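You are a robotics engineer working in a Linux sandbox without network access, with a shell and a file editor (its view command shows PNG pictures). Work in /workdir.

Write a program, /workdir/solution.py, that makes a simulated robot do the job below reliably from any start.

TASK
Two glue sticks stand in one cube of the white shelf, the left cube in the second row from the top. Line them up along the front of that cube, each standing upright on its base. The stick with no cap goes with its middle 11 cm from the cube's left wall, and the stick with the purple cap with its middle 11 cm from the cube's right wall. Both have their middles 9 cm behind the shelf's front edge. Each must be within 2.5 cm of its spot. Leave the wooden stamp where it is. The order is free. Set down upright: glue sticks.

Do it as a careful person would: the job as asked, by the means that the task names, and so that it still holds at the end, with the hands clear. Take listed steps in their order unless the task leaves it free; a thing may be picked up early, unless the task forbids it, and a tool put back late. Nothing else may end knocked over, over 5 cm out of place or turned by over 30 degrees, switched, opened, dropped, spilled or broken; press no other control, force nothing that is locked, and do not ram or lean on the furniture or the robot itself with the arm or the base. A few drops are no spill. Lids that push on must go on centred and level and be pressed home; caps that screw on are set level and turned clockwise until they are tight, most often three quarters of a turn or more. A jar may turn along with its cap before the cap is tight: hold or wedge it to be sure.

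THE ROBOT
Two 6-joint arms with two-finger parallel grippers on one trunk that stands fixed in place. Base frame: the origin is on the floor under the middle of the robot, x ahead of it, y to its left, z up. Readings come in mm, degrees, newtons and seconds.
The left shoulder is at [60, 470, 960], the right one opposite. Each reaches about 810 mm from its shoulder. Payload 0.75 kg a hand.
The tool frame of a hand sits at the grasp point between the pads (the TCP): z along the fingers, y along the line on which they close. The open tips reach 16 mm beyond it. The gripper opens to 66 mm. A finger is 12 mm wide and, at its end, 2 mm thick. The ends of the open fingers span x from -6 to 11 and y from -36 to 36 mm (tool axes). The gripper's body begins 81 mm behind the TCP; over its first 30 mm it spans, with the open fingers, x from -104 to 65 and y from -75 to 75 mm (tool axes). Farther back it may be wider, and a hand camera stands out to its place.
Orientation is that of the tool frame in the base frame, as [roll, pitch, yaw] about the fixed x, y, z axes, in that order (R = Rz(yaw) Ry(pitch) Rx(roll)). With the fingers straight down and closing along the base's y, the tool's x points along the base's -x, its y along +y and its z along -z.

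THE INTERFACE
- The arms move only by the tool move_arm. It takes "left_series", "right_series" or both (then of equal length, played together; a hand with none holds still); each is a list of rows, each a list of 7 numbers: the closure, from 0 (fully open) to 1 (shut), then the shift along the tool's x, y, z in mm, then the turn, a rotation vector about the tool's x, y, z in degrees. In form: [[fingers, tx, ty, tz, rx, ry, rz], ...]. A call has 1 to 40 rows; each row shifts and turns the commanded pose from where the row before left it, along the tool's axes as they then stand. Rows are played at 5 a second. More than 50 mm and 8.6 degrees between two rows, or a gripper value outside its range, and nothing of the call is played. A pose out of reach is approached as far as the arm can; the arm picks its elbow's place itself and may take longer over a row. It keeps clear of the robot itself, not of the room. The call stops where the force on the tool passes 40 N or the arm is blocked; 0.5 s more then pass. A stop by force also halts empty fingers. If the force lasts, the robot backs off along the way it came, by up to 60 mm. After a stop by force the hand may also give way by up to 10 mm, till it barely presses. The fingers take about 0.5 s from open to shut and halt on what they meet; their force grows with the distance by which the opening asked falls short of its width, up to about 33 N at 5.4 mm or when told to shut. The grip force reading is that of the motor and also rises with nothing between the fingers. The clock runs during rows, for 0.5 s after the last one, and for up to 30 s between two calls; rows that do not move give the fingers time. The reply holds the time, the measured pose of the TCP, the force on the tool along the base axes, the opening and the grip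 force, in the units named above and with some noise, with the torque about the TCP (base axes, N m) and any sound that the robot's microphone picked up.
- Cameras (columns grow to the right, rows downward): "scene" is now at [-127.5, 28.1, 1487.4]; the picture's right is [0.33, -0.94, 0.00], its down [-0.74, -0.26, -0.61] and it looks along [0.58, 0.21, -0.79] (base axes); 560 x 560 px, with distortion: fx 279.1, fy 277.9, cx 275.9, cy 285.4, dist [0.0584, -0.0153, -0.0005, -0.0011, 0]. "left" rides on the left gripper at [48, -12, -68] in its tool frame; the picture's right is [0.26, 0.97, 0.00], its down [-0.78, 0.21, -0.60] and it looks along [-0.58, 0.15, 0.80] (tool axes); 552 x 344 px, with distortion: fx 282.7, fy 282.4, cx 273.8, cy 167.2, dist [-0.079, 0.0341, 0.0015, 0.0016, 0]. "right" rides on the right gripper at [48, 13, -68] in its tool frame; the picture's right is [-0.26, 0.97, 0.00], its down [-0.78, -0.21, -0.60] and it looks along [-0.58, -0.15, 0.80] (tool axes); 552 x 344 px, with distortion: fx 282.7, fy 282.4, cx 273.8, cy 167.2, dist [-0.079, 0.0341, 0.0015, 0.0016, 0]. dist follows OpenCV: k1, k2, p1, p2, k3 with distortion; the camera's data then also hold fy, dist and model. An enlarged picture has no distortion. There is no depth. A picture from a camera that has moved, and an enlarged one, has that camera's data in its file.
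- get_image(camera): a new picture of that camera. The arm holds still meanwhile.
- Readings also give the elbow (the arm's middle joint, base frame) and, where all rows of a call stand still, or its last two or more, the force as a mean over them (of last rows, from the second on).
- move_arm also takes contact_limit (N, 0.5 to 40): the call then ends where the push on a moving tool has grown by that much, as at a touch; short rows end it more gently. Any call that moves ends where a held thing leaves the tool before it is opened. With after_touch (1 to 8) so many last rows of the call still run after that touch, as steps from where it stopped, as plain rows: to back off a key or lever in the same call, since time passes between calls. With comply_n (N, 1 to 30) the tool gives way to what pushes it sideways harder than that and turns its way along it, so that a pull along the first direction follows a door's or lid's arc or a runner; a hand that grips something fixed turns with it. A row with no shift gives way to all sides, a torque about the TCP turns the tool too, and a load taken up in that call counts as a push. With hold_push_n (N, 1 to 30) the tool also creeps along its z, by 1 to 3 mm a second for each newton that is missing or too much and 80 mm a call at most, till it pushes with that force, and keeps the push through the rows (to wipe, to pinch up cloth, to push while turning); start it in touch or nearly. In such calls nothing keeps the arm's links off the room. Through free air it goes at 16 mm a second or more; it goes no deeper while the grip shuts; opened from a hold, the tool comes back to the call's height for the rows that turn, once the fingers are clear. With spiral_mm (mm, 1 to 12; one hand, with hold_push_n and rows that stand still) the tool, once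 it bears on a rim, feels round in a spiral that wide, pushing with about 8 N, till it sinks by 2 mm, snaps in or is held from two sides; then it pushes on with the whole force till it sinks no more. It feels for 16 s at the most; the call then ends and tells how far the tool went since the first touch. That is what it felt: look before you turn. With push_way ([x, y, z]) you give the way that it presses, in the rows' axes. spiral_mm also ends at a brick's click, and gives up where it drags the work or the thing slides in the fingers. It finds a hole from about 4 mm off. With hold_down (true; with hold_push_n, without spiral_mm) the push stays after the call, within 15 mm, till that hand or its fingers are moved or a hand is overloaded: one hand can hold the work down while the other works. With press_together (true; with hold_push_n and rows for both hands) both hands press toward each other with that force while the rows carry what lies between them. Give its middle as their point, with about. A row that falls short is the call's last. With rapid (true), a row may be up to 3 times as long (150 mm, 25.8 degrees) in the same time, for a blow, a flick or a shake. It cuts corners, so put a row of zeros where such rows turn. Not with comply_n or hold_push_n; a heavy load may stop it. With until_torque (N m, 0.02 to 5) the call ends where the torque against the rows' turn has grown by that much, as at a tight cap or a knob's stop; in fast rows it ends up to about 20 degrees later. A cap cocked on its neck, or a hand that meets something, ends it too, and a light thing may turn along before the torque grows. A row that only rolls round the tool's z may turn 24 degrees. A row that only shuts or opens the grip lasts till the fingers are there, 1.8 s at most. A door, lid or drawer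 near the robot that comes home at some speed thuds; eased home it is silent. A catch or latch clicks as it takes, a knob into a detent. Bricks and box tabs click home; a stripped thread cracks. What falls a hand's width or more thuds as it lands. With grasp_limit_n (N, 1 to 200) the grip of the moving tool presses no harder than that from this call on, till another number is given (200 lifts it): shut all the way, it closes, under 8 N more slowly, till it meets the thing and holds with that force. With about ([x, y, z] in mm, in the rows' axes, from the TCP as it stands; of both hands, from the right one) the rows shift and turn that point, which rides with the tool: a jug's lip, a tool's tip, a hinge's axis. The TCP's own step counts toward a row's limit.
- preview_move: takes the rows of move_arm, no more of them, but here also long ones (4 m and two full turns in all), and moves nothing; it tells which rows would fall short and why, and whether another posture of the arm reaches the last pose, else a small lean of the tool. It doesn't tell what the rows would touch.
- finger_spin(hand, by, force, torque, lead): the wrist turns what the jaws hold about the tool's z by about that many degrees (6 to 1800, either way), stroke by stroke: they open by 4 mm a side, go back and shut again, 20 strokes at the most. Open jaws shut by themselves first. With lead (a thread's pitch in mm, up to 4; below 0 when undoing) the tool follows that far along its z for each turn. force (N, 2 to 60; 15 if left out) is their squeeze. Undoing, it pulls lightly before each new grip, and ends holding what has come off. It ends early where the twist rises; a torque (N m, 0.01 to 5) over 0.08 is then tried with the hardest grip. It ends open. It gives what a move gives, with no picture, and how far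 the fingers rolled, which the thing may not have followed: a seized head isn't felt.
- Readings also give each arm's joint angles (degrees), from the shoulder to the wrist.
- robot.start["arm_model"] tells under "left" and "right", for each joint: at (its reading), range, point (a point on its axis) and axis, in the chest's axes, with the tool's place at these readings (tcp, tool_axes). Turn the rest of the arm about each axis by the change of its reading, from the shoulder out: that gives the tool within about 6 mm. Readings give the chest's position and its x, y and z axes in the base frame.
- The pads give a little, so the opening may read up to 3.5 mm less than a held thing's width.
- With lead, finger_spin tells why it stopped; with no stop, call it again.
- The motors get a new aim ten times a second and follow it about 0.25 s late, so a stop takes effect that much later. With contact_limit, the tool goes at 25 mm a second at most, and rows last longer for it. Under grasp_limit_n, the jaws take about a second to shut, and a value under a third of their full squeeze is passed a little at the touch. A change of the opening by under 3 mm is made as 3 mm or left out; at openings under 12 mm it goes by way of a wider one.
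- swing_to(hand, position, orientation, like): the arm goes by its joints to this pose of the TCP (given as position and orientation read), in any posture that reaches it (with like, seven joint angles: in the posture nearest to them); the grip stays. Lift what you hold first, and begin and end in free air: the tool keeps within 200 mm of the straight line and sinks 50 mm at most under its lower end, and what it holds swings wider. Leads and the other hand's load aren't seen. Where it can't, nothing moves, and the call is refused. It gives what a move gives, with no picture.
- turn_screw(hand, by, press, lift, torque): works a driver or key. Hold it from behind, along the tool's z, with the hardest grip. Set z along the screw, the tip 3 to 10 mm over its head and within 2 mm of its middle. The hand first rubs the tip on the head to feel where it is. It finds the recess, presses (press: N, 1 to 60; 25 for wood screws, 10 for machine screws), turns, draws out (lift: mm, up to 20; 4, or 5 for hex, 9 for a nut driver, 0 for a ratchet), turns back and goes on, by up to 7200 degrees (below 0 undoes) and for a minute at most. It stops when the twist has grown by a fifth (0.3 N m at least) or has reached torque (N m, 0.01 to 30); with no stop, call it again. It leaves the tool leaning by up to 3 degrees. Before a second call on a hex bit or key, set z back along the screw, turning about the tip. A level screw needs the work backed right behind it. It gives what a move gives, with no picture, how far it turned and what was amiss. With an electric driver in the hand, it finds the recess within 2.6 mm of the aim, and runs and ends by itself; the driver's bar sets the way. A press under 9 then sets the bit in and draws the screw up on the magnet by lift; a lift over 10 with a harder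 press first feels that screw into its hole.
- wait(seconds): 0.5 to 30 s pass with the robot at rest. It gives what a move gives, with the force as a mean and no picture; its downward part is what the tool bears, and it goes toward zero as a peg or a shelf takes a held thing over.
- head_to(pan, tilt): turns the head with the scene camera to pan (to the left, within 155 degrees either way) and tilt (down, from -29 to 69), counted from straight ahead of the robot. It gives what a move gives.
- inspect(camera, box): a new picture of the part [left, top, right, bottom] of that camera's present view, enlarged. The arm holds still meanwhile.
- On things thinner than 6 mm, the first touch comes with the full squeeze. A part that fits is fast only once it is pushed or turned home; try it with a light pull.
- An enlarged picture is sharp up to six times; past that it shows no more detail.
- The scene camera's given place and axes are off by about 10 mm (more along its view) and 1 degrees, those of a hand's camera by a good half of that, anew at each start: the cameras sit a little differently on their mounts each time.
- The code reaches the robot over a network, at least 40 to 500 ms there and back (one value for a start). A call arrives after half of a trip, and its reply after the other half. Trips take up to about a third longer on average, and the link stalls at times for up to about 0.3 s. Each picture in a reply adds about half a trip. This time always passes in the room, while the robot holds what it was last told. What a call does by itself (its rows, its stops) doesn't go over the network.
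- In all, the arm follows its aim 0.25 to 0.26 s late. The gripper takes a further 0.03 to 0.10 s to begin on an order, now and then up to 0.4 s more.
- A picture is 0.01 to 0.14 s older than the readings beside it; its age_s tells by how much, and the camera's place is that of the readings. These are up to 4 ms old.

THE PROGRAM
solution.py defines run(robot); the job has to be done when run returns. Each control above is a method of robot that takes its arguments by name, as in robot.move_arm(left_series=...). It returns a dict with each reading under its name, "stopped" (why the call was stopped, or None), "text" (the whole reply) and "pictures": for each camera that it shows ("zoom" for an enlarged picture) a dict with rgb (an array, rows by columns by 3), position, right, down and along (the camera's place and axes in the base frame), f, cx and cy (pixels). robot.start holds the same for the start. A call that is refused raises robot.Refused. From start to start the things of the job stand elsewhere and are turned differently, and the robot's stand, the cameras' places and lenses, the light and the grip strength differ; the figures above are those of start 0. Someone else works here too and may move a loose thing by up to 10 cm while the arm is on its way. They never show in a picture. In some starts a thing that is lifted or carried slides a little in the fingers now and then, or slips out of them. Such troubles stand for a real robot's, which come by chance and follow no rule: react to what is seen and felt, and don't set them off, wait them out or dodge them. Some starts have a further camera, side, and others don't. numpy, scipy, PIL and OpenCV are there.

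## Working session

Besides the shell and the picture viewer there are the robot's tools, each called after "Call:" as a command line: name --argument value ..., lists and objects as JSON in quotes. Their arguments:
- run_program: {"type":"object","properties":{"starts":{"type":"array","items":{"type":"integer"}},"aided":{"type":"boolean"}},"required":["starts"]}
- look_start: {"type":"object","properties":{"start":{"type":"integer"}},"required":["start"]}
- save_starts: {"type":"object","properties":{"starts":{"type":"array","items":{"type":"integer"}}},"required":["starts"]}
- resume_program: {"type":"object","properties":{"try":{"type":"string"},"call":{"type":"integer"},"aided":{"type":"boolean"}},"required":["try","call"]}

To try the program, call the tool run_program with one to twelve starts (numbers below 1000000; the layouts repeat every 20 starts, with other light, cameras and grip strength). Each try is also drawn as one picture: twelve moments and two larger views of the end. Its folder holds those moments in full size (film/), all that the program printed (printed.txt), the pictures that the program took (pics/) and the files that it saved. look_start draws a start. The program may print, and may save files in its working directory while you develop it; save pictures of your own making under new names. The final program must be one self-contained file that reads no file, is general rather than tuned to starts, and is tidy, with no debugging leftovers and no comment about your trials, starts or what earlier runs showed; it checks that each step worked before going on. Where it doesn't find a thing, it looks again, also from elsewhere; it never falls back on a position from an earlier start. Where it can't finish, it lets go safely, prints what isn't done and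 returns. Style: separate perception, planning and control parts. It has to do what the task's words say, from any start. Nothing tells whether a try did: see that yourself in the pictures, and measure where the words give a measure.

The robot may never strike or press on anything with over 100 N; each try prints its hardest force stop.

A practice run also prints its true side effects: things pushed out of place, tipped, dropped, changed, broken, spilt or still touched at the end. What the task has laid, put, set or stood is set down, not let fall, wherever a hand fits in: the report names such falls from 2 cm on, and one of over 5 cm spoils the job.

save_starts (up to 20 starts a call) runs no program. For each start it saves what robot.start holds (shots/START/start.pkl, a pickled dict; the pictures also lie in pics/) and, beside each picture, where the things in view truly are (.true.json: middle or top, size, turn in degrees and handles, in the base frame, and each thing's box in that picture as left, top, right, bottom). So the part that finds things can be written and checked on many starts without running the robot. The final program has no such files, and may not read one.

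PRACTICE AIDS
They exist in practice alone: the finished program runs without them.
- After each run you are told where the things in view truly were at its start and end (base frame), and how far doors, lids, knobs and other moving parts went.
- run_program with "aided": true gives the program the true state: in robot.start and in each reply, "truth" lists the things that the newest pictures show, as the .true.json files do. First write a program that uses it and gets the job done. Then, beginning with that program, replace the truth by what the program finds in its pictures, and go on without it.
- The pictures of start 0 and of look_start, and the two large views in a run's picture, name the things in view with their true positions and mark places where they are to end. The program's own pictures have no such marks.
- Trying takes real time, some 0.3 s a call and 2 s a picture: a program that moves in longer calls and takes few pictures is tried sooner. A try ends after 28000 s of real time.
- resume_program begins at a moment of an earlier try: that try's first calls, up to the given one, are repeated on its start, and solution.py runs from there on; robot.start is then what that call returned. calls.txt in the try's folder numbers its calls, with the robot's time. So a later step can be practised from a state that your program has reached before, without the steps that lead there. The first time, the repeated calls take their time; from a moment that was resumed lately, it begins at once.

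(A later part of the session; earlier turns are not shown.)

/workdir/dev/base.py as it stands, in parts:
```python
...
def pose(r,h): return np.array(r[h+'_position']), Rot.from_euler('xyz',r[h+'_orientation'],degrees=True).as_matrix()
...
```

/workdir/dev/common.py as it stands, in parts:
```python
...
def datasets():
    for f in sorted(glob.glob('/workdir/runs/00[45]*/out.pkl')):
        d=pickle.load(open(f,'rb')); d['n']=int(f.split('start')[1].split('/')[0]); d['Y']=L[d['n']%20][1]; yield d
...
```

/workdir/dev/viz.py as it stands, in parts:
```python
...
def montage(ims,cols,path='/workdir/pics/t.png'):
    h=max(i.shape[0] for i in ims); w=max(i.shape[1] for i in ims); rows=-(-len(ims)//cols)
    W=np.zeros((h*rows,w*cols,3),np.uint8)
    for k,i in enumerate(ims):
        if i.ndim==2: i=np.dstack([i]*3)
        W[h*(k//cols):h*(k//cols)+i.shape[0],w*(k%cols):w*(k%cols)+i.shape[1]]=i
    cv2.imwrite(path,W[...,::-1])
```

```bash
cd /workdir && for f in dev/base.py dev/common.py dev/viz.py dev/layouts.py solution.py; do echo "=== $f"; cat $f; done
```

```text
=== dev/base.py
import numpy as np, pickle, time
from scipy.spatial.transform import Rotation as Rot
np.set_printoptions(precision=1,suppress=True,linewidth=200)
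def pose(r,h): return np.array(r[h+'_position']), Rot.from_euler('xyz',r[h+'_orientation'],degrees=True).as_matrix()
def orient(yaw,pitch,roll=0):
    # pitch: below horizontal
    return (Rot.from_euler('z',yaw,degrees=True)*Rot.from_euler('y',90+pitch,degrees=True)*Rot.from_euler('z',roll,degrees=True)).as_matrix()
class Arm:
    def __init__(s,robot,h):
        s.robot=robot; s.h=h; s.p,s.R=pose(robot.start,h); s.g=0; s.last=robot.start
    def go(s,p,R=None,g=None,step=30,hold=1,**kw):
        p=np.array(p,float); R=s.R if R is None else R
        if g is not None: s.g=g
        rv=Rot.from_matrix(s.R.T@R).as_rotvec(degrees=True)
        n=int(max(1,np.ceil(np.linalg.norm(p-s.p)/step),np.ceil(np.linalg.norm(rv)/7)))
        rows=[];Rk=s.R
        for k in range(n):
            rows.append([s.g,*(Rk.T@(p-s.p)/n),*(rv/n)]); Rk=Rk@Rot.from_rotvec(rv/n,degrees=True).as_matrix()
        rows+=[[s.g,0,0,0,0,0,0]]*hold
        r=s.robot.move_arm(**{s.h+'_series':[[float(v) for v in x] for x in rows]},**kw)
        s.p,s.R=p,R; s.last=r
        mp,mR=pose(r,s.h)
        print(s.h,'t',r['clock'],'cmd',p,'err',mp-p,'rot',Rot.from_matrix(mR@R.T).as_rotvec(degrees=True),'F',r[s.h+'_ft_force'],'q',r[s.h+'_joint angles'],'w',r[s.h+'_width'],r['stopped'],list(r['pictures']))
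        return r
=== dev/common.py
import sys,pickle,glob,time,json; sys.path.insert(0,'/workdir/dev')
from viz import *
from layouts import L
import numpy as np
np.set_printoptions(precision=1,suppress=True,linewidth=200)
for f in sorted(glob.glob('/workdir/src/*.py')): exec(compile(open(f).read(),f,'exec'))
def datasets():
    for f in sorted(glob.glob('/workdir/runs/00[45]*/out.pkl')):
        d=pickle.load(open(f,'rb')); d['n']=int(f.split('start')[1].split('/')[0]); d['Y']=L[d['n']%20][1]; yield d
def dots(im,uv,col=(255,0,0),r=1):
    for u in np.reshape(uv,(-1,2)):
        if abs(u).max()<3000: cv2.circle(im,(int(round(u[0]*16)),int(round(u[1]*16))),r*16,col,-1,cv2.LINE_AA,4)
=== dev/viz.py
import numpy as np, cv2
def montage(ims,cols,path='/workdir/pics/t.png'):
    h=max(i.shape[0] for i in ims); w=max(i.shape[1] for i in ims); rows=-(-len(ims)//cols)
    W=np.zeros((h*rows,w*cols,3),np.uint8)
    for k,i in enumerate(ims):
        if i.ndim==2: i=np.dstack([i]*3)
        W[h*(k//cols):h*(k//cols)+i.shape[0],w*(k%cols):w*(k%cols)+i.shape[1]]=i
    cv2.imwrite(path,W[...,::-1])
=== dev/layouts.py
# X front, Y centre, open, capped, stamp
L={0:(347,127.5,(556,104),(583,27),(683,127)),1:(347,-122.5,(586,-18),(505,-223),(605,-123)),2:(297,-72.5,(462,-57),(450,-173),(550,-73)),
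3:(347,-72.5,(548,55),(539,-204),(639,-104)),4:(297,-22.5,(487,123),(489,-164),(589,-64)),5:(447,-172.5,(677,-172),(639,-298),(739,-198)),
6:(347,-22.5,(368,104),(357,-123),(457,-23)),7:(347,-72.5,(465,62),(504,-173),(604,-73)),8:(347,27.5,(421,172),(539,-29),(639,71)),
9:(347,-72.5,(372,39),(505,-173),(605,-73)),10:(347,-122.5,(591,1),(489,-223),(589,-123)),11:(347,127.5,(621,120),(576,27),(676,127)),
12:(347,-72.5,(460,-109),(498,-173),(598,-73)),13:(347,27.5,(424,159),(539,-25),(639,75)),14:(347,-122.5,(472,2),(367,-223),(467,-123)),
15:(297,-72.5,(346,85),(489,-135),(589,-35)),16:(397,-72.5,(492,80),(404,-173),(504,-73)),17:(347,-72.5,(519,-100),(502,-173),(602,-73)),
18:(347,-72.5,(533,-34),(602,-173),(702,-73)),19:(297,-22.5,(503,-9),(447,-123),(547,-23))}
=== solution.py
import numpy as np, pickle, time
from scipy.spatial.transform import Rotation as Rot
np.set_printoptions(precision=1,suppress=True,linewidth=200)
def pose(r,h): return np.array(r[h+'_position']), Rot.from_euler('xyz',r[h+'_orientation'],degrees=True).as_matrix()
def orient(yaw,pitch,roll=0):
    # pitch: below horizontal
    return (Rot.from_euler('z',yaw,degrees=True)*Rot.from_euler('y',90+pitch,degrees=True)*Rot.from_euler('z',roll,degrees=True)).as_matrix()
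class Arm:
    def __init__(s,robot,h):
        s.robot=robot; s.h=h; s.p,s.R=pose(robot.start,h); s.g=0; s.last=robot.start
    def go(s,p,R=None,g=None,step=30,hold=1,**kw):
        p=np.array(p,float); R=s.R if R is None else R
        if g is not None: s.g=g
        rv=Rot.from_matrix(s.R.T@R).as_rotvec(degrees=True)
        n=int(max(1,np.ceil(np.linalg.norm(p-s.p)/step),np.ceil(np.linalg.norm(rv)/7)))
        rows=[];Rk=s.R
        for k in range(n):
            rows.append([s.g,*(Rk.T@(p-s.p)/n),*(rv/n)]); Rk=Rk@Rot.from_rotvec(rv/n,degrees=True).as_matrix()
        rows+=[[s.g,0,0,0,0,0,0]]*hold
        r=s.robot.move_arm(**{s.h+'_series':[[float(v) for v in x] for x in rows]},**kw)
        s.p,s.R=p,R; s.last=r
        mp,mR=pose(r,s.h)
        print(s.h,'t',r['clock'],'cmd',p,'err',mp-p,'rot',Rot.from_matrix(mR@R.T).as_rotvec(degrees=True),'F',r[s.h+'_ft_force'],'q',r[s.h+'_joint angles'],'w',r[s.h+'_width'],r['stopped'],list(r['pictures']))
        return r
def run(robot):
    import io, contextlib
    out=[]
    with contextlib.redirect_stdout(io.StringIO()):
        a=Arm(robot,'right'); a.go([150,a.p[1],a.p[2]]); a.go([230,-100,900],orient(0,55))
        def shot(name):
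            r=robot.get_image(camera='right'); out.append((name,'right',{k:v for k,v in a.last.items() if k not in('pictures','truth')},r['pictures']['right']))
        shot('far')
        for name,P in (('open',[462,-57]),('capped',[450,-173])):
            for yaw,pitch in ((0,45),(20,60)) if name=='open' else ((0,45),):
                R=orient(yaw,pitch); d=np.array([np.cos(np.radians(yaw)),np.sin(np.radians(yaw)),0])
                a.go(np.r_[P,800]-50*d,R,hold=2); shot(name)
                a.go(np.r_[P,785],R,hold=2,step=10); shot(name)
                a.go(np.r_[P,800]-70*d,R)
        P=np.r_[462,-57,783.]; R=orient(0,45)
        a.go(P+[-60,0,10],R); a.go(P,step=10,hold=2); a.go(P,g=0.4,hold=2); shot('open')
        r=a.go(P,g=1,grasp_limit_n=12,hold=6); shot('open'); t1=r['text']
        r=a.go(P+[0,0,20],step=5,hold=2); shot('open')
        r=a.go(P+[-70,40,20],step=10,hold=2); shot('open')
    for k in range(14): a.go(a.p+[0,0,-2],hold=2)
    with contextlib.redirect_stdout(io.StringIO()):
        shot('open'); a.go(a.p,g=0.4,hold=3); shot('open'); a.go(a.p+[-50,0,30]); shot('open')
    print([l for l in t1.split('\n') if not l.startswith('left')])
    pickle.dump(dict(out=out),open('out.pkl','wb'))
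```

```bash
cd /workdir && cat > /tmp/a.py <<'E'
exec(open('/workdir/dev/common.py').read())
d=pickle.load(open('runs/006_start22/out.pkl','rb'))
ims=[]
for name,h,r,p in d['out']:
    im=p['rgb'].copy(); cv2.putText(im,f"{len(ims)} {name} w{r['right_width']}",(5,15),0,0.5,(255,0,0),1); ims.append(im)
print(len(ims), p.keys())
montage(ims,3)
E
python3 /tmp/a.py
```

```text
14 dict_keys(['position', 'right', 'down', 'along', 'f', 'cx', 'cy', 'fy', 'dist', 'model', 'age_s', 'rgb'])
```

View /workdir/pics/t.png

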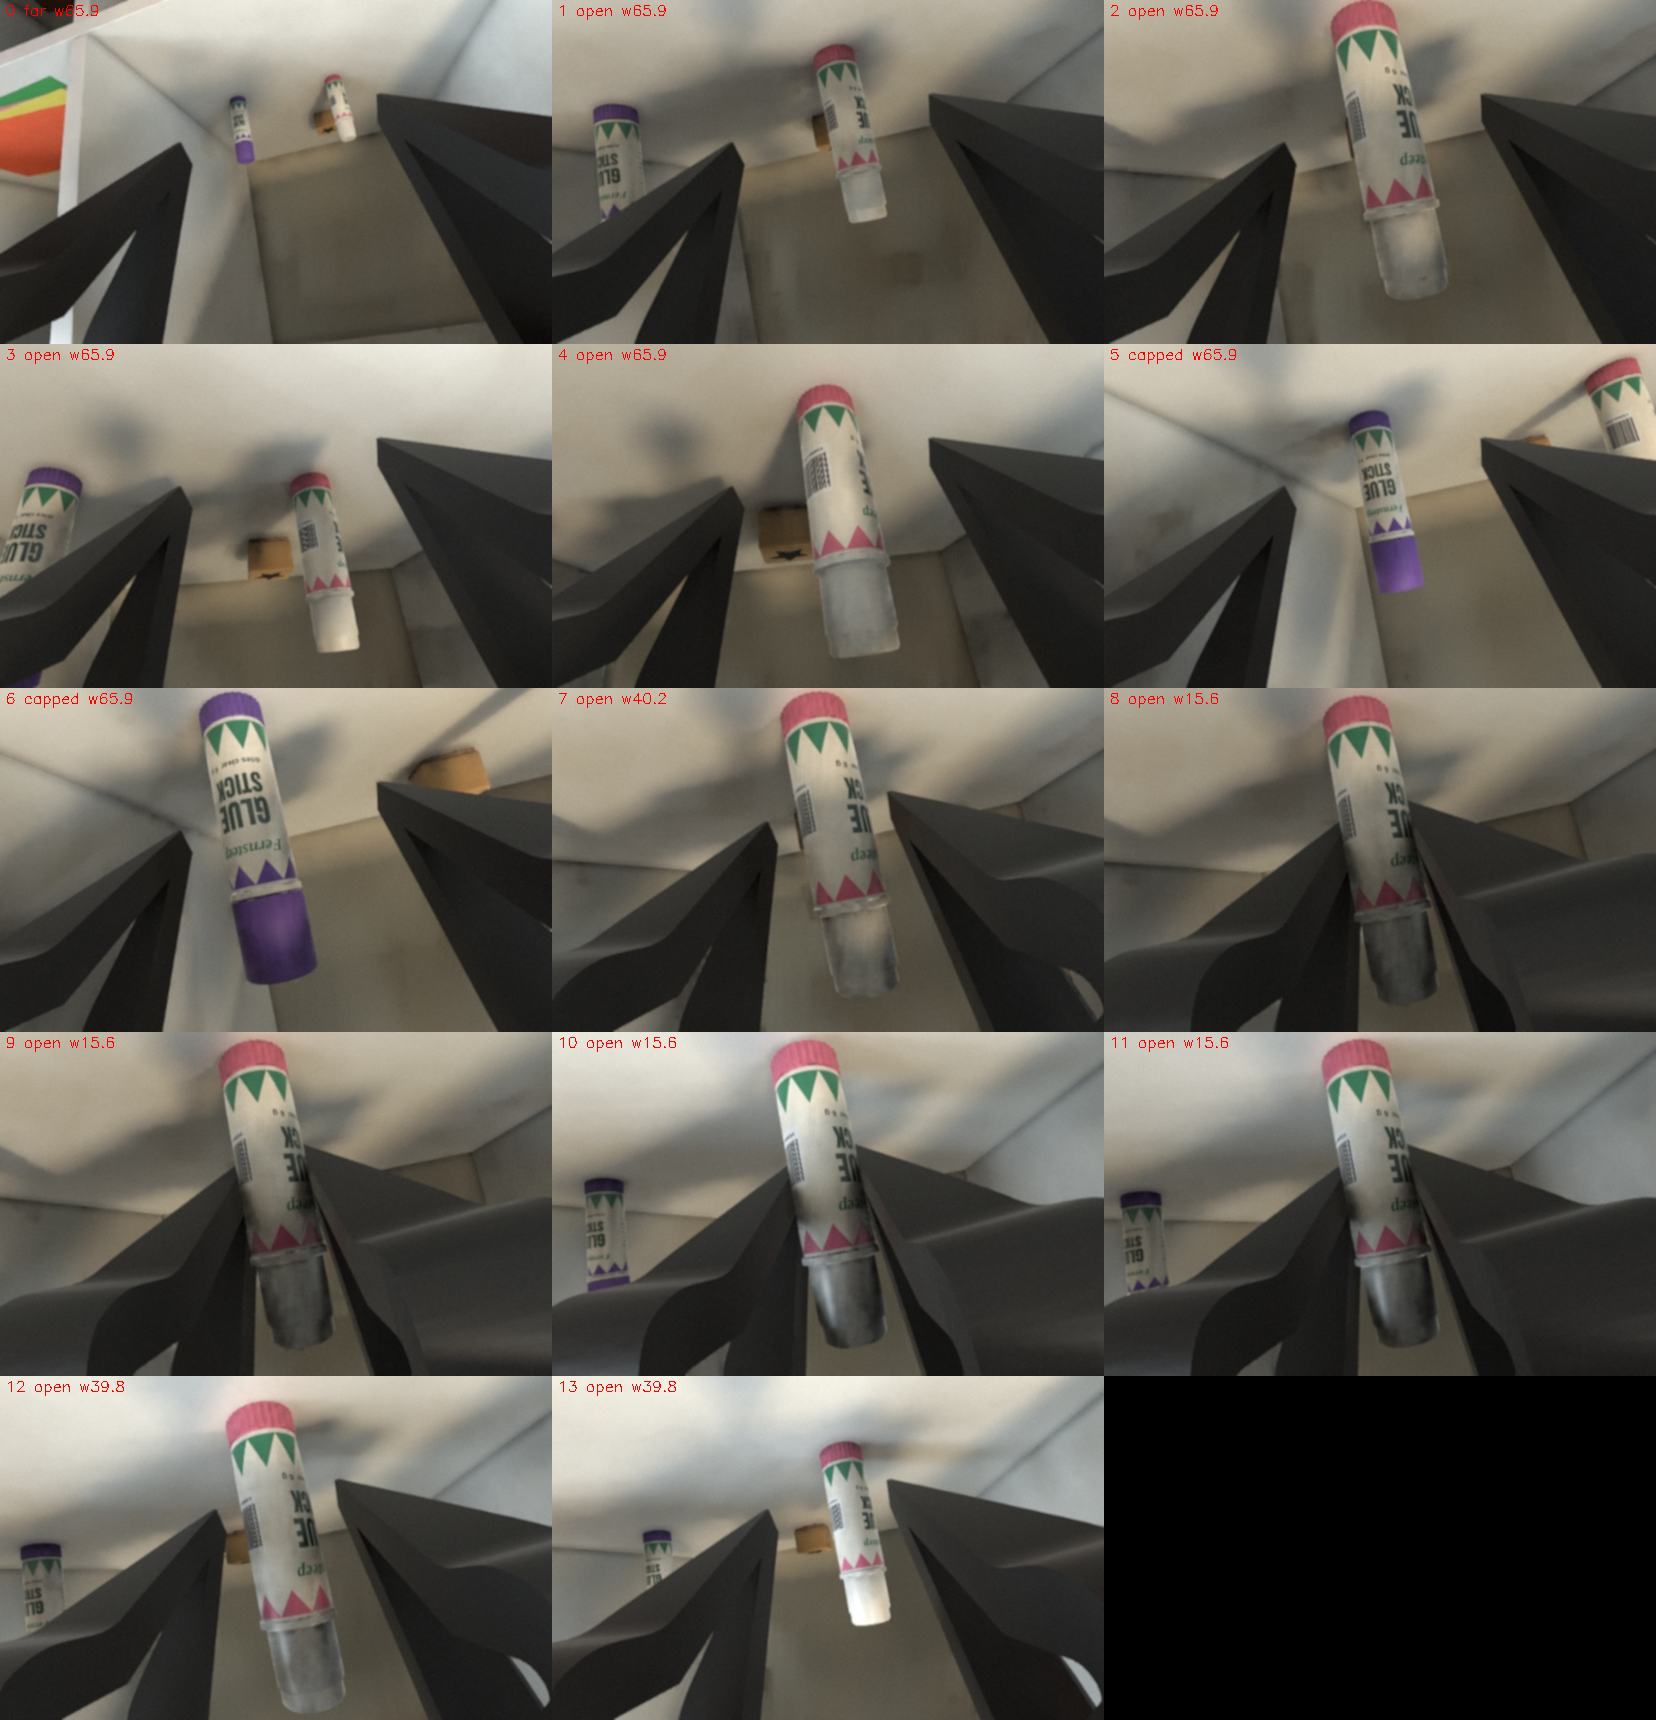

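```bash
cd /workdir && cat > src/00_head.py <<'E'
"""Line up two glue sticks along the front of a shelf cube.

Lengths are in mm and angles in degrees. Unless said otherwise, places are given in the cube's frame: its origin is
the middle of the front edge of the cube's floor, x points into the cube, y to the left and z up.
"""
from dataclasses import dataclass, replace
from functools import cached_property
from itertools import permutations, product

import cv2
import numpy as np
from scipy.ndimage import gaussian_filter1d
from scipy.optimize import least_squares
from scipy.spatial.transform import Rotation
from scipy.special import expit

# ======================================================================================================================
# Geometry
# ======================================================================================================================

AHEAD, LEFT, UP = np.eye(3)


def length(v):
    return np.sqrt(np.einsum("...i,...i", v, v))


def unit(v):
    return v / np.maximum(length(v), 1e-9)[..., None]


def angle(a, b):
    return np.degrees(np.arccos(np.clip(np.einsum("...i,...i", unit(a), unit(b)), -1, 1)))


def turn(rotvec):
    """The rotation matrices of rotation vectors."""
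    rotvec = np.asarray(rotvec, float)
    return Rotation.from_rotvec(rotvec.reshape(-1, 3), degrees=True).as_matrix().reshape(*rotvec.shape, 3)


def turn_of(matrix):
    """The rotation vectors of rotation matrices."""
    return Rotation.from_matrix(matrix.reshape(-1, 3, 3)).as_rotvec(degrees=True).reshape(matrix.shape[:-1])


def turn_about(axis, degrees):
    return turn(np.multiply.outer(degrees, axis))


def pointing(heading, pitch, roll=0.0):
    """The axes of a tool whose fingers point along a heading and dip by a pitch."""
    return turn_about(UP, heading) @ turn_about(LEFT, 90.0 + pitch) @ turn_about(UP, roll)


def grid(*axes):
    return np.stack(np.meshgrid(*axes, indexing="ij"), -1).reshape(-1, len(axes)).astype(float)


@dataclass
class Pose:
    """A rigid frame, or an array of frames: origin and axes (as columns)."""
    p: np.ndarray
    R: np.ndarray

    def __getitem__(self, index):
        return Pose(self.p[index], self.R[index])

    def __matmul__(self, other):
        return Pose(self.p + (self.R @ other.p[..., None])[..., 0], self.R @ other.R)

    def inverse(self):
        back = self.R.swapaxes(-1, -2)
        return Pose(-(back @ self.p[..., None])[..., 0], back)

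    def place(self, points):
        """Where points, given in this frame, lie."""
        return points @ self.R.swapaxes(-1, -2) + (self.p if self.p.ndim == 1 else self.p[..., None, :])

    def shifted(self, shift):
        return Pose(self.p + shift, self.R)

    def nudged(self, change):
        """The frame turned about its origin by change[:3] and shifted by change[3:]."""
        return Pose(self.p + change[..., 3:], turn(change[..., :3]) @ self.R)

    def change_to(self, other):
        return np.concatenate([turn_of(other.R @ self.R.swapaxes(-1, -2)), other.p - self.p], -1)


E
cat > src/05_models.py <<'E'
# ======================================================================================================================
# Models of the shelf, the things and the robot
# ======================================================================================================================

CUBE_WIDTH, CUBE_HEIGHT, CUBE_DEPTH = 337.5, 336.5, 388.0
BOARD, POST, POST_LEAD = 16.0, 38.0, 2.5
CUBE_LEVEL = POST + 2 * (CUBE_HEIGHT + BOARD)

# Colours as (log of red over green, log of blue over green), relative to white.
PINK, PURPLE, GREEN, WOOD = (0.68, 0.27), (0.38, 0.90), (-0.62, -0.18), (0.24, -0.38)


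@dataclass(frozen=True)
class Kind:
    """A thing seen as a cylinder with coloured bands: (from, to, cover at from, cover at to, colour)."""
    name: str
    radius: float
    height: float
    bands: tuple


OPEN_STICK = Kind("glue stick with no cap", 9.5, 74.0,
                  ((0, 8, 1, 1, PINK), (9, 17.5, 1, 0, GREEN), (49.5, 57, 0, 1, PINK)))
CAPPED_STICK = Kind("glue stick with the purple cap", 9.5, 80.0,
                    ((0, 8, 1, 1, PURPLE), (9, 17.5, 1, 0, GREEN), (49.5, 57, 0, 1, PURPLE), (59, 80, 1, 1, PURPLE)))
STAMP = Kind("wooden stamp", 20.0, 27.0, ((0, 27, 1, 1, WOOD),))


@dataclass
class Thing:
    """A thing's place: the middle of its base and the direction from there to its top."""
    kind: Kind
    base: np.ndarray
    axis: np.ndarray

    @property
    def upright(self):
        return angle(self.axis, UP) < 20

    @property
    def middle(self):
        return self.base + self.axis * self.kind.height / 2

    @property
    def frame(self):
        return Pose(self.base, turn_about(unit(np.cross(UP, self.axis)), angle(UP, self.axis)))

    def moved(self, pose):
        return Thing(self.kind, pose.place(self.base), pose.R @ self.axis)


SIDES = {"left": 1, "right": -1}
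SHOULDER = np.array([60.0, 470.0, 960.0])
UPPER_ARM, FOREARM, HAND = 305.8, 300.0, 200.0
TABLE_EDGE, TABLE_TOP = 170.0, 833.0
FULL_OPENING = 66.0

# The parts of the gripper in the tool's frame, each as cross-sections (z, least x, most x, least y, most y).
FINGER = [(15.6, -1.7, 8, 0.1, 2.1), (-36, -20.5, 18.2, 5.2, 24.6), (-55, -28, 30, 7, 28), (-80, -21, 21, 9, 29)]
RAIL = [(-81, -22, 22, -76, 76), (-104, -30, 30, -76, 76)]
BRACKET = [(-97, -122, -30, -21, 21), (-140, -122, -30, -21, 21)]
HAND_CAMERA = [(-68, 38, 65, -28, 28), (-100, 38, 65, -28, 28)]


def corners(sections):
    return np.array([[(x0, y0, z), (x1, y0, z), (x1, y1, z), (x0, y1, z)] for z, x0, x1, y0, y1 in sections], float)


def fingers(opening):
    return [(corners(FINGER) + LEFT * opening / 2) * [1, side, 1] for side in (1, -1)]


class Posture:
    """How an arm stands, with its elbow up, when its tool has a pose (or each of an array of poses)."""

    def __init__(self, shoulder, tool):
        self.shoulder, self.tool = shoulder, tool
        self.wrist = tool.p - HAND * tool.R[..., 2]
        self.reach = self.wrist - shoulder
        self.side = unit(np.cross(UP, self.reach))
        span = length(self.reach)[..., None]
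        along = (span ** 2 + UPPER_ARM ** 2 - FOREARM ** 2) / (2 * span)
        above = np.sqrt(np.maximum(UPPER_ARM ** 2 - along ** 2, 0))
        self.elbow = shoulder + (along * self.reach + above * np.cross(self.reach, self.side)) / span
        self.forearm = unit(self.wrist - self.elbow)
        self.hinge = unit(np.cross(self.forearm, tool.R[..., 2]))

    def slack(self):
        """About how many degrees are left to the nearest joint limit or singular posture."""
        bend = angle(self.forearm, self.tool.R[..., 2])
        return np.minimum.reduce([
            bend - 10, 122 - bend, 168 - angle(self.side, self.hinge), 168 - angle(self.hinge, self.tool.R[..., 1]),
            79 - angle(UP, self.elbow - self.shoulder), 160 - angle(self.shoulder - self.elbow, self.forearm),
            (length(self.reach[..., :2]) - 80) / 3])

    def with_offsets(self, offsets):
        """The tool's pose when the six joints stand a little off."""
        axes = np.array([UP, self.side, self.side, self.forearm, self.hinge, self.tool.R[:, 2]])
        levers = np.array([self.reach, self.reach, self.wrist - self.elbow])
        wrist = self.wrist + np.radians(offsets[:3]) @ np.cross(axes[:3], levers)
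        R = turn(offsets @ axes) @ self.tool.R
        return Pose(wrist + HAND * R[:, 2], R)


E
cat > src/10_edges.py <<'E'
# ======================================================================================================================
# Perception: pictures, the shelf, and where the hands truly are
# ======================================================================================================================

class View:
    """An undistorted picture with its pinhole camera."""

    def __init__(self, picture):
        self.f, self.centre = picture["f"], np.array([picture["cx"], picture["cy"]])
        axes = np.column_stack([picture["right"], picture["down"], picture["along"]])
        self.pose = Pose(np.array(picture["position"], float), turn(turn_of(axes)))
        rgb = np.ascontiguousarray(picture["rgb"])
        self.size = np.array(rgb.shape[1::-1])
        if picture.get("dist") is not None:
            pinhole = np.array([[self.f, 0, self.centre[0]], [0, self.f, self.centre[1]], [0, 0, 1]])
            lens = pinhole.copy()
            lens[1, 1] = picture.get("fy", self.f)
            maps = cv2.initUndistortRectifyMap(lens, np.array(picture["dist"], float), None, pinhole,
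                                               tuple(self.size.tolist()), cv2.CV_32FC1)
            rgb = cv2.remap(rgb, *maps, cv2.INTER_CUBIC, borderMode=cv2.BORDER_REPLICATE)
        self.log_rgb = np.log(cv2.GaussianBlur(rgb.astype(np.float32), (0, 0), 0.6) + 12.0)
        self.hidden = np.zeros(rgb.shape[:2], bool)

    @cached_property
    def colour(self):
        """Each pixel's colour, relative to the picture's prevailing white."""
        ratios = self.log_rgb[..., [0, 2]] - self.log_rgb[..., [1]]
        return ratios - np.median(ratios[~self.hidden], 0)

    def pixels(self, local):
        """Where points, given in the camera's own frame, show."""
        return self.centre + self.f * local[..., :2] / np.maximum(local[..., 2:], 1.0)

    def rays(self, pixels):
        """The directions in which the camera looks at pixels."""
        flat = (pixels - self.centre) / self.f
        return unit(np.concatenate([flat, np.ones_like(flat[..., :1])], -1)) @ self.pose.R.T

    def sample(self, image, pixels, outside):
        at = np.rint(pixels).astype(int)
        within = np.clip(at, 0, self.size - 1)
        return np.where((at == within).all(-1), image[within[..., 1], within[..., 0]], outside)

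    def shows(self, pixels):
        return ~self.sample(self.hidden, pixels, True)

    def hide_fingers(self, mount, opening):
        """Mark the part of a hand camera's picture that its own fingers cover."""
        mask = np.zeros(self.hidden.shape, np.uint8)
        for finger in fingers(opening):
            for near, far in zip(finger, finger[1:]):
                local = mount.inverse().place(np.linspace(near, far, 12).reshape(-1, 3))
                local = local[local[:, 2] > 4]
                if len(local) > 2:
                    cv2.fillConvexPoly(mask, cv2.convexHull(np.rint(self.pixels(local)).astype(np.int32)), 1)
        self.hidden = cv2.dilate(mask, np.ones((7, 7), np.uint8)) > 0


def interpolate(image, pixels):
    flat = pixels.reshape(len(pixels), -1, 2).astype(np.float32)
    values = cv2.remap(image, flat, None, cv2.INTER_LINEAR, borderMode=cv2.BORDER_REPLICATE)
    return values.reshape(pixels.shape[:-1] + image.shape[2:])


def find_mount(views, nominal):
    """Where a hand camera truly sits on its tool, from the outline of the dark, fully open fingers."""
    view, brightness = views[0], np.mean([view.log_rgb.mean(2) for view in views], 0)
    points, outward = [], []
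    for tip, root in (nominal.inverse().place(finger[:2]) for finger in fingers(FULL_OPENING)):
        inside = view.pixels((0.7 * tip + 0.3 * root).mean(0))
        for start, end, count in ((tip[0], root[0], 8), (tip[0], tip[1], 4), (tip[2], root[2], 8)):
            normal = unit(view.pixels(end) - view.pixels(start))[::-1] * [-1, 1]
            points += [start + part * (end - start) for part in np.linspace(0.05, 0.8, count)]
            outward += [normal * np.sign(normal @ (view.pixels(start) - inside))] * count
    shift = np.zeros(3)
    for step, steps, gap in ((1.0, 13, 3.0), (0.2, 8, 1.5)):
        span = step * np.arange(-steps, steps + 1)
        shifts = shift + grid(span, span, 1.7 * span)
        pixels, across = view.pixels(np.array(points) - shifts[:, None]), gap * np.array(outward)
        contrast = interpolate(brightness, pixels + across) - interpolate(brightness, pixels - across)
        shift = shifts[np.tanh(contrast).sum(1).argmax()]
    return nominal.shifted(nominal.R @ shift)


def shelf_edges():
    """The edges of the shelf's cubes, and which of them are inner corners."""
    edges, creases = [], []
    for column, row in product(range(2), range(-1, 2)):
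        ys = np.array([-0.5, 0.5]) * CUBE_WIDTH - column * (CUBE_WIDTH + BOARD)
        zs = np.array([0, CUBE_HEIGHT]) + row * (CUBE_HEIGHT + BOARD)
        fronts = (-POST_LEAD, 0) if column else (0, -POST_LEAD)
        edges += [[(x, ys[0], z), (x, ys[1], z)] for x, z in product((0, CUBE_DEPTH), zs)]
        edges += [[(x, y, zs[0]), (x, y, zs[1])] for front, y in zip(fronts, ys) for x in (front, CUBE_DEPTH)]
        edges += [[(0, y, z), (CUBE_DEPTH, y, z)] for y, z in product(ys, zs)]
        creases += [False] * 8 + [True] * 4
    for y in (CUBE_WIDTH / 2 + POST, -1.5 * CUBE_WIDTH - BOARD - POST):
        edges.append([(-POST_LEAD, y, -CUBE_HEIGHT), (-POST_LEAD, y, 2 * CUBE_HEIGHT)])
        creases.append(False)
    return np.array(edges, float), np.array(creases)


SHELF_EDGES, SHELF_CREASES = shelf_edges()
PIECE = 22


def seen_through_front(points, eye):
    """Which points of the shelf's edges an eye sees through the opening of their own cube."""
    spacing, origin = np.array([CUBE_WIDTH, CUBE_HEIGHT]) + BOARD, np.array([0.0, CUBE_HEIGHT / 2])
    middle = origin + np.rint((points[..., 1:] - origin) / spacing) * spacing
    part = np.clip(-eye[0] / np.maximum(points[..., :1] - eye[0], 1e-6), 0, 1)
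    entry = eye[1:] + part * (points[..., 1:] - eye[1:])
    inside = (np.abs(entry - middle) < (spacing - BOARD) / 2).all(-1)
    return np.where(points[..., 0] < 1e-6, eye[0] < 0, inside)


def edge_pieces(view, camera):
    """The shelf's visible edges, cut into pieces of PIECE pixels: their middles, directions and sorts."""
    points = np.linspace(SHELF_EDGES[:, 0], SHELF_EDGES[:, 1], 150, axis=1)
    local = camera.inverse().place(points)
    pixels = view.pixels(local)
    shown = (local[..., 2] > 15) & view.shows(pixels) & seen_through_front(points, camera.p)
    run = np.cumsum(length(np.diff(pixels, axis=1)) * (shown[:, 1:] & shown[:, :-1]), 1)
    begins = np.diff((run + PIECE / 2) // PIECE, axis=1, prepend=0) > 0
    edge, index = np.nonzero(begins & (run[:, -1:] - run > PIECE / 4))
    return points[edge, index], unit(pixels[edge, index + 1] - pixels[edge, index]), SHELF_CREASES[edge]


def edge_candidates(view, middles, directions, creases, reach):
    """The offsets across each piece at which the picture has a sharp step (or a dark crease), and their weights."""
    across, along = np.arange(-reach - 3, reach + 4), np.linspace(-0.45, 0.45, 11) * PIECE
    spots = (middles[:, None, None] + across[:, None, None] * (directions[:, ::-1] * [-1, 1])[:, None, None]
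             + along[:, None] * directions[:, None, None])
    profile = interpolate(view.log_rgb, spots).mean(2)
    grey = profile.mean(2, keepdims=True)
    profile = np.concatenate([grey, 1.5 * (profile - grey)], 2)
    fine, coarse = (length(gaussian_filter1d(profile, width, 1, order=1)) for width in (1.0, 3.5))
    dark = 4 * gaussian_filter1d(np.gradient(grey[..., 0], axis=1), 2.0, 1, order=1)
    strength = np.where(creases[:, None], dark, fine - 0.9 * coarse)
    before, here, after = strength[:, :-2], strength[:, 1:-1], strength[:, 2:]
    peak = (here > before) & (here >= after) & (here > 0) & view.shows(spots[:, 1:-1, ::5]).all(2)
    weights = np.where(peak, here ** 2 / (here ** 2 + 0.006 ** 2), 0.0)
    offsets = across[1:-1] + np.clip((after - before) / np.maximum(4 * here - 2 * before - 2 * after, 1e-9), -1, 1)
    best = np.argsort(-weights, axis=1)[:, :6]
    return np.take_along_axis(offsets, best, 1), np.take_along_axis(weights, best, 1)


def covariance(degrees, mm):
    return np.diag(np.concatenate([np.broadcast_to(degrees, 3), np.broadcast_to(mm, 3)]) ** 2.0)


def align(view, camera, spread, tries=150):
    """The nudge of a camera's pose that lays the shelf's edges on the picture's, given its prior covariance.

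    Returns the nudge, its covariance, and how well the picture supports it.
    """
    stiffness = np.linalg.inv(spread)
    guesses = np.random.default_rng(0).multivariate_normal(np.zeros(6), 1.5 * spread, tries)
    change = np.zeros(6)
    for doubt in (None, 4.0, 2.0):
        points, directions, creases = edge_pieces(view, camera.nudged(change))
        if len(points) < 4:
            return np.zeros(6), spread, 0.0
        middles = view.pixels(camera.nudged(change).inverse().place(points))
        moved = view.pixels(camera.nudged(change + 0.05 * np.eye(6)).inverse().place(points))
        slopes = np.einsum("ni,jni->nj", directions[:, ::-1] * [-1, 1], moved - middles) / 0.05
        doubt = doubt or np.sqrt(np.median(np.einsum("ni,ij,nj->n", slopes, spread, slopes)))
        offsets, weights = edge_candidates(view, middles, directions, creases, int(4 + 3 * doubt))
        outer = (slopes[:, :, None] * slopes[:, None]).reshape(-1, 36)
        for blur in np.geomspace(max(0.6 * doubt, 1.2), 1.6 if doubt > 4 else 1.0, 14):
            expected = (guesses - change) @ slopes.T
            likely = weights * np.exp(-0.5 * ((offsets - expected[..., None]) / blur) ** 2)
            share = likely / (likely.sum(2, keepdims=True) + 0.15) / (1.5 * blur) ** 2
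            information = stiffness + (share.sum(2) @ outer).reshape(-1, 6, 6)
            pull = (share * (offsets + (slopes @ change)[:, None])).sum(2) @ slopes
            guesses = np.linalg.solve(information, pull[..., None])[..., 0]
        support = (np.log1p(likely.max(2) / 0.3) - 0.5).sum(1) - 0.5 * (guesses @ stiffness * guesses).sum(1)
        best = support.argmax()
        change, guesses = guesses[best], guesses[[best]]
    return change, np.linalg.inv(information[best]), support[best]


def find_cube(views):
    """The place of the cube's origin in the base frame that suits all views best, and its support."""
    def fit(view, origin, mm, tries):
        change, _, support = align(view, view.pose.shifted(-origin), covariance(2.5, (mm, mm, 8)), tries)
        return support, origin - change[3:] * [1, 1, 0]

    candidates = []
    for view in views:
        fits = [fit(view, origin, 35, 40) for origin in grid(range(280, 530, 80), range(-320, 330, 80), CUBE_LEVEL)]
        candidates += [origin for _, origin in sorted(fits, key=lambda found: -found[0])[:3]]
    results = []
    for origin in candidates:
        supports, origins = zip(*(fit(view, origin, 12, 80) for view in views))
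        weights = np.maximum(supports, 0.1)
        results.append((np.average(origins, 0, weights), weights.sum()))
    return max(results, key=lambda result: result[1])


class HandEye:
    """Turns an arm's readings into true poses, with a Kalman filter that is fed by pictures of the shelf.

    Its state: the offsets of the six joints, the turn of the camera on its mount, and the shelf's turn and shift.
    """
    DOUBTS = np.array([0.7, 0.6, 0.6, 2.5, 1.5, 2.8, 0.5, 0.5, 0.5, 1.0, 8.0, 8.0, 3.0])
    UNEXPLAINED = covariance(0.25, 1.2)

    def __init__(self, shoulder, origin, nominal_mount):
        self.shoulder, self.origin = shoulder, origin
        self.nominal_mount = self.mount = nominal_mount
        self.views = []
        self.state, self.spread = np.zeros(len(self.DOUBTS)), np.diag(self.DOUBTS ** 2)

    def tool(self, reading, state=None):
        """The true pose of the tool for a pose that is read in the base frame."""
        state = self.state if state is None else state
        true = Posture(self.shoulder, reading).with_offsets(state[:6])
        return Pose(state[10:], turn_about(UP, state[9])) @ true.shifted(-self.origin)

    def camera(self, reading, state=None):
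        state = self.state if state is None else state
        return self.tool(reading, state) @ Pose(np.zeros(3), turn(state[6:9])) @ self.mount

    def reading_for(self, tool):
        """The reading at which the tool truly has this pose."""
        reading = tool.shifted(self.origin)
        for _ in range(4):
            reading = reading.nudged(self.tool(reading).change_to(tool))
        return reading

    def learn(self, view, reading):
        """Take in a picture of the shelf made with open fingers. Sets the view's pose and returns its support."""
        self.views.append(view)
        self.mount = find_mount(self.views, self.nominal_mount)
        view.hide_fingers(self.mount, FULL_OPENING)
        camera = self.camera(reading)
        slopes = np.column_stack([camera.change_to(self.camera(reading, self.state + 0.1 * step)) / 0.1
                                  for step in np.eye(len(self.state))])
        before = slopes @ self.spread @ slopes.T + self.UNEXPLAINED
        change, after, support = align(view, camera, before)
        if support > LEAST_SUPPORT:
            gain = self.spread @ slopes.T @ np.linalg.inv(before)
            self.state = self.state + gain @ change
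            self.spread = self.spread + gain @ (after - before) @ gain.T
        view.pose = camera.nudged(change)
        return support


LEAST_SUPPORT = 15


def tool_reading(reply, hand):
    return Pose(np.array(reply[hand + "_position"], float),
                Rotation.from_euler("xyz", reply[hand + "_orientation"], degrees=True).as_matrix())


E
cat >> dev/common.py <<'E'
def rgb_of(v): return np.clip(np.exp(v.log_rgb)-12,0,255).astype(np.uint8)
E
cat > /tmp/a.py <<'E'
exec(open('/workdir/dev/common.py').read())
for d in datasets():
    row=[];views=[]
    t=time.time()
    for name,h,r,p in d['out']:
        if name=='farzoom' or r[h+'_width']<65: continue
        v=View(p); nom=tool_reading(r,h).inverse()@v.pose
        views.append(v)
        m=find_mount([v],nom); row.append(nom.R.T@(m.p-nom.p))
    m=find_mount(views,nom); al=nom.R.T@(m.p-nom.p)
    print(d['n'],h,nom.p,al,np.abs(np.array(row)-al).max(1),round(time.time()-t,1))
print(d.keys(), d['truth'])
E
python3 /tmp/a.py
```

```text
20 left [ 47.5 -11.8 -69. ] [-3.4 -3.4 -5.1] [0.7 0.4 0.7 0. ] 0.3
21 right [ 47.   12.4 -68.2] [3.6 3.  9.9] [0.4 0.7 0.3 0.3] 0.3
27 right [ 46.6  12.1 -68.6] [ 1.  -5.2  7.1] [0.6 0.4 1.4 4.8] 0.3
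22 right [ 47.2  12.9 -68.3] [-2.6 -1.6  0.7] [0.4 0.2 0.4 0. ] 0.3
24 right [ 47.4  11.9 -68.7] [-1.6 -2.2 -3.4] [0.6 0.2 0.3 0.3] 0.3
25 right [ 48.   12.4 -68.9] [-0.8  0.6  7.5] [3.4 0.3 3.4 0.3] 0.2
26 right [ 47.   11.8 -68.1] [4.  2.8 5.4] [0.4 0.2 0.2 0. ] 0.2
30 right [ 47.4  12.9 -68.4] [-0.4  1.8  5.4] [0.2 0.2 0.2 0. ] 0.2
32 right [ 46.4  12.7 -68.5] [-1.2  1.  -2.4] [0.4 0.6 0.2 0. ] 0.3
35 right [ 50.7  13.3 -66.7] [ 1.6 11.  -5.1] [0.3 0.2 0.7 0. ] 0.3
36 right [ 47.8  13.  -68.5] [ 1.   2.  -9.5] [3.4 0.8 0.2 0.3] 0.3
39 right [ 47.1  12.1 -68.3] [ 6.   5.4 -5.4] [0.2 0.4 0.2 0. ] 0.2
dict_keys(['out', 'truth', 'X', 'Y', 'log', 'n']) {'capped': [447.0, -123.0, 747.0], 'open': [503.0, -9.0, 747.0], 'stamp': [547.0, -23.0, 756.0]}
```

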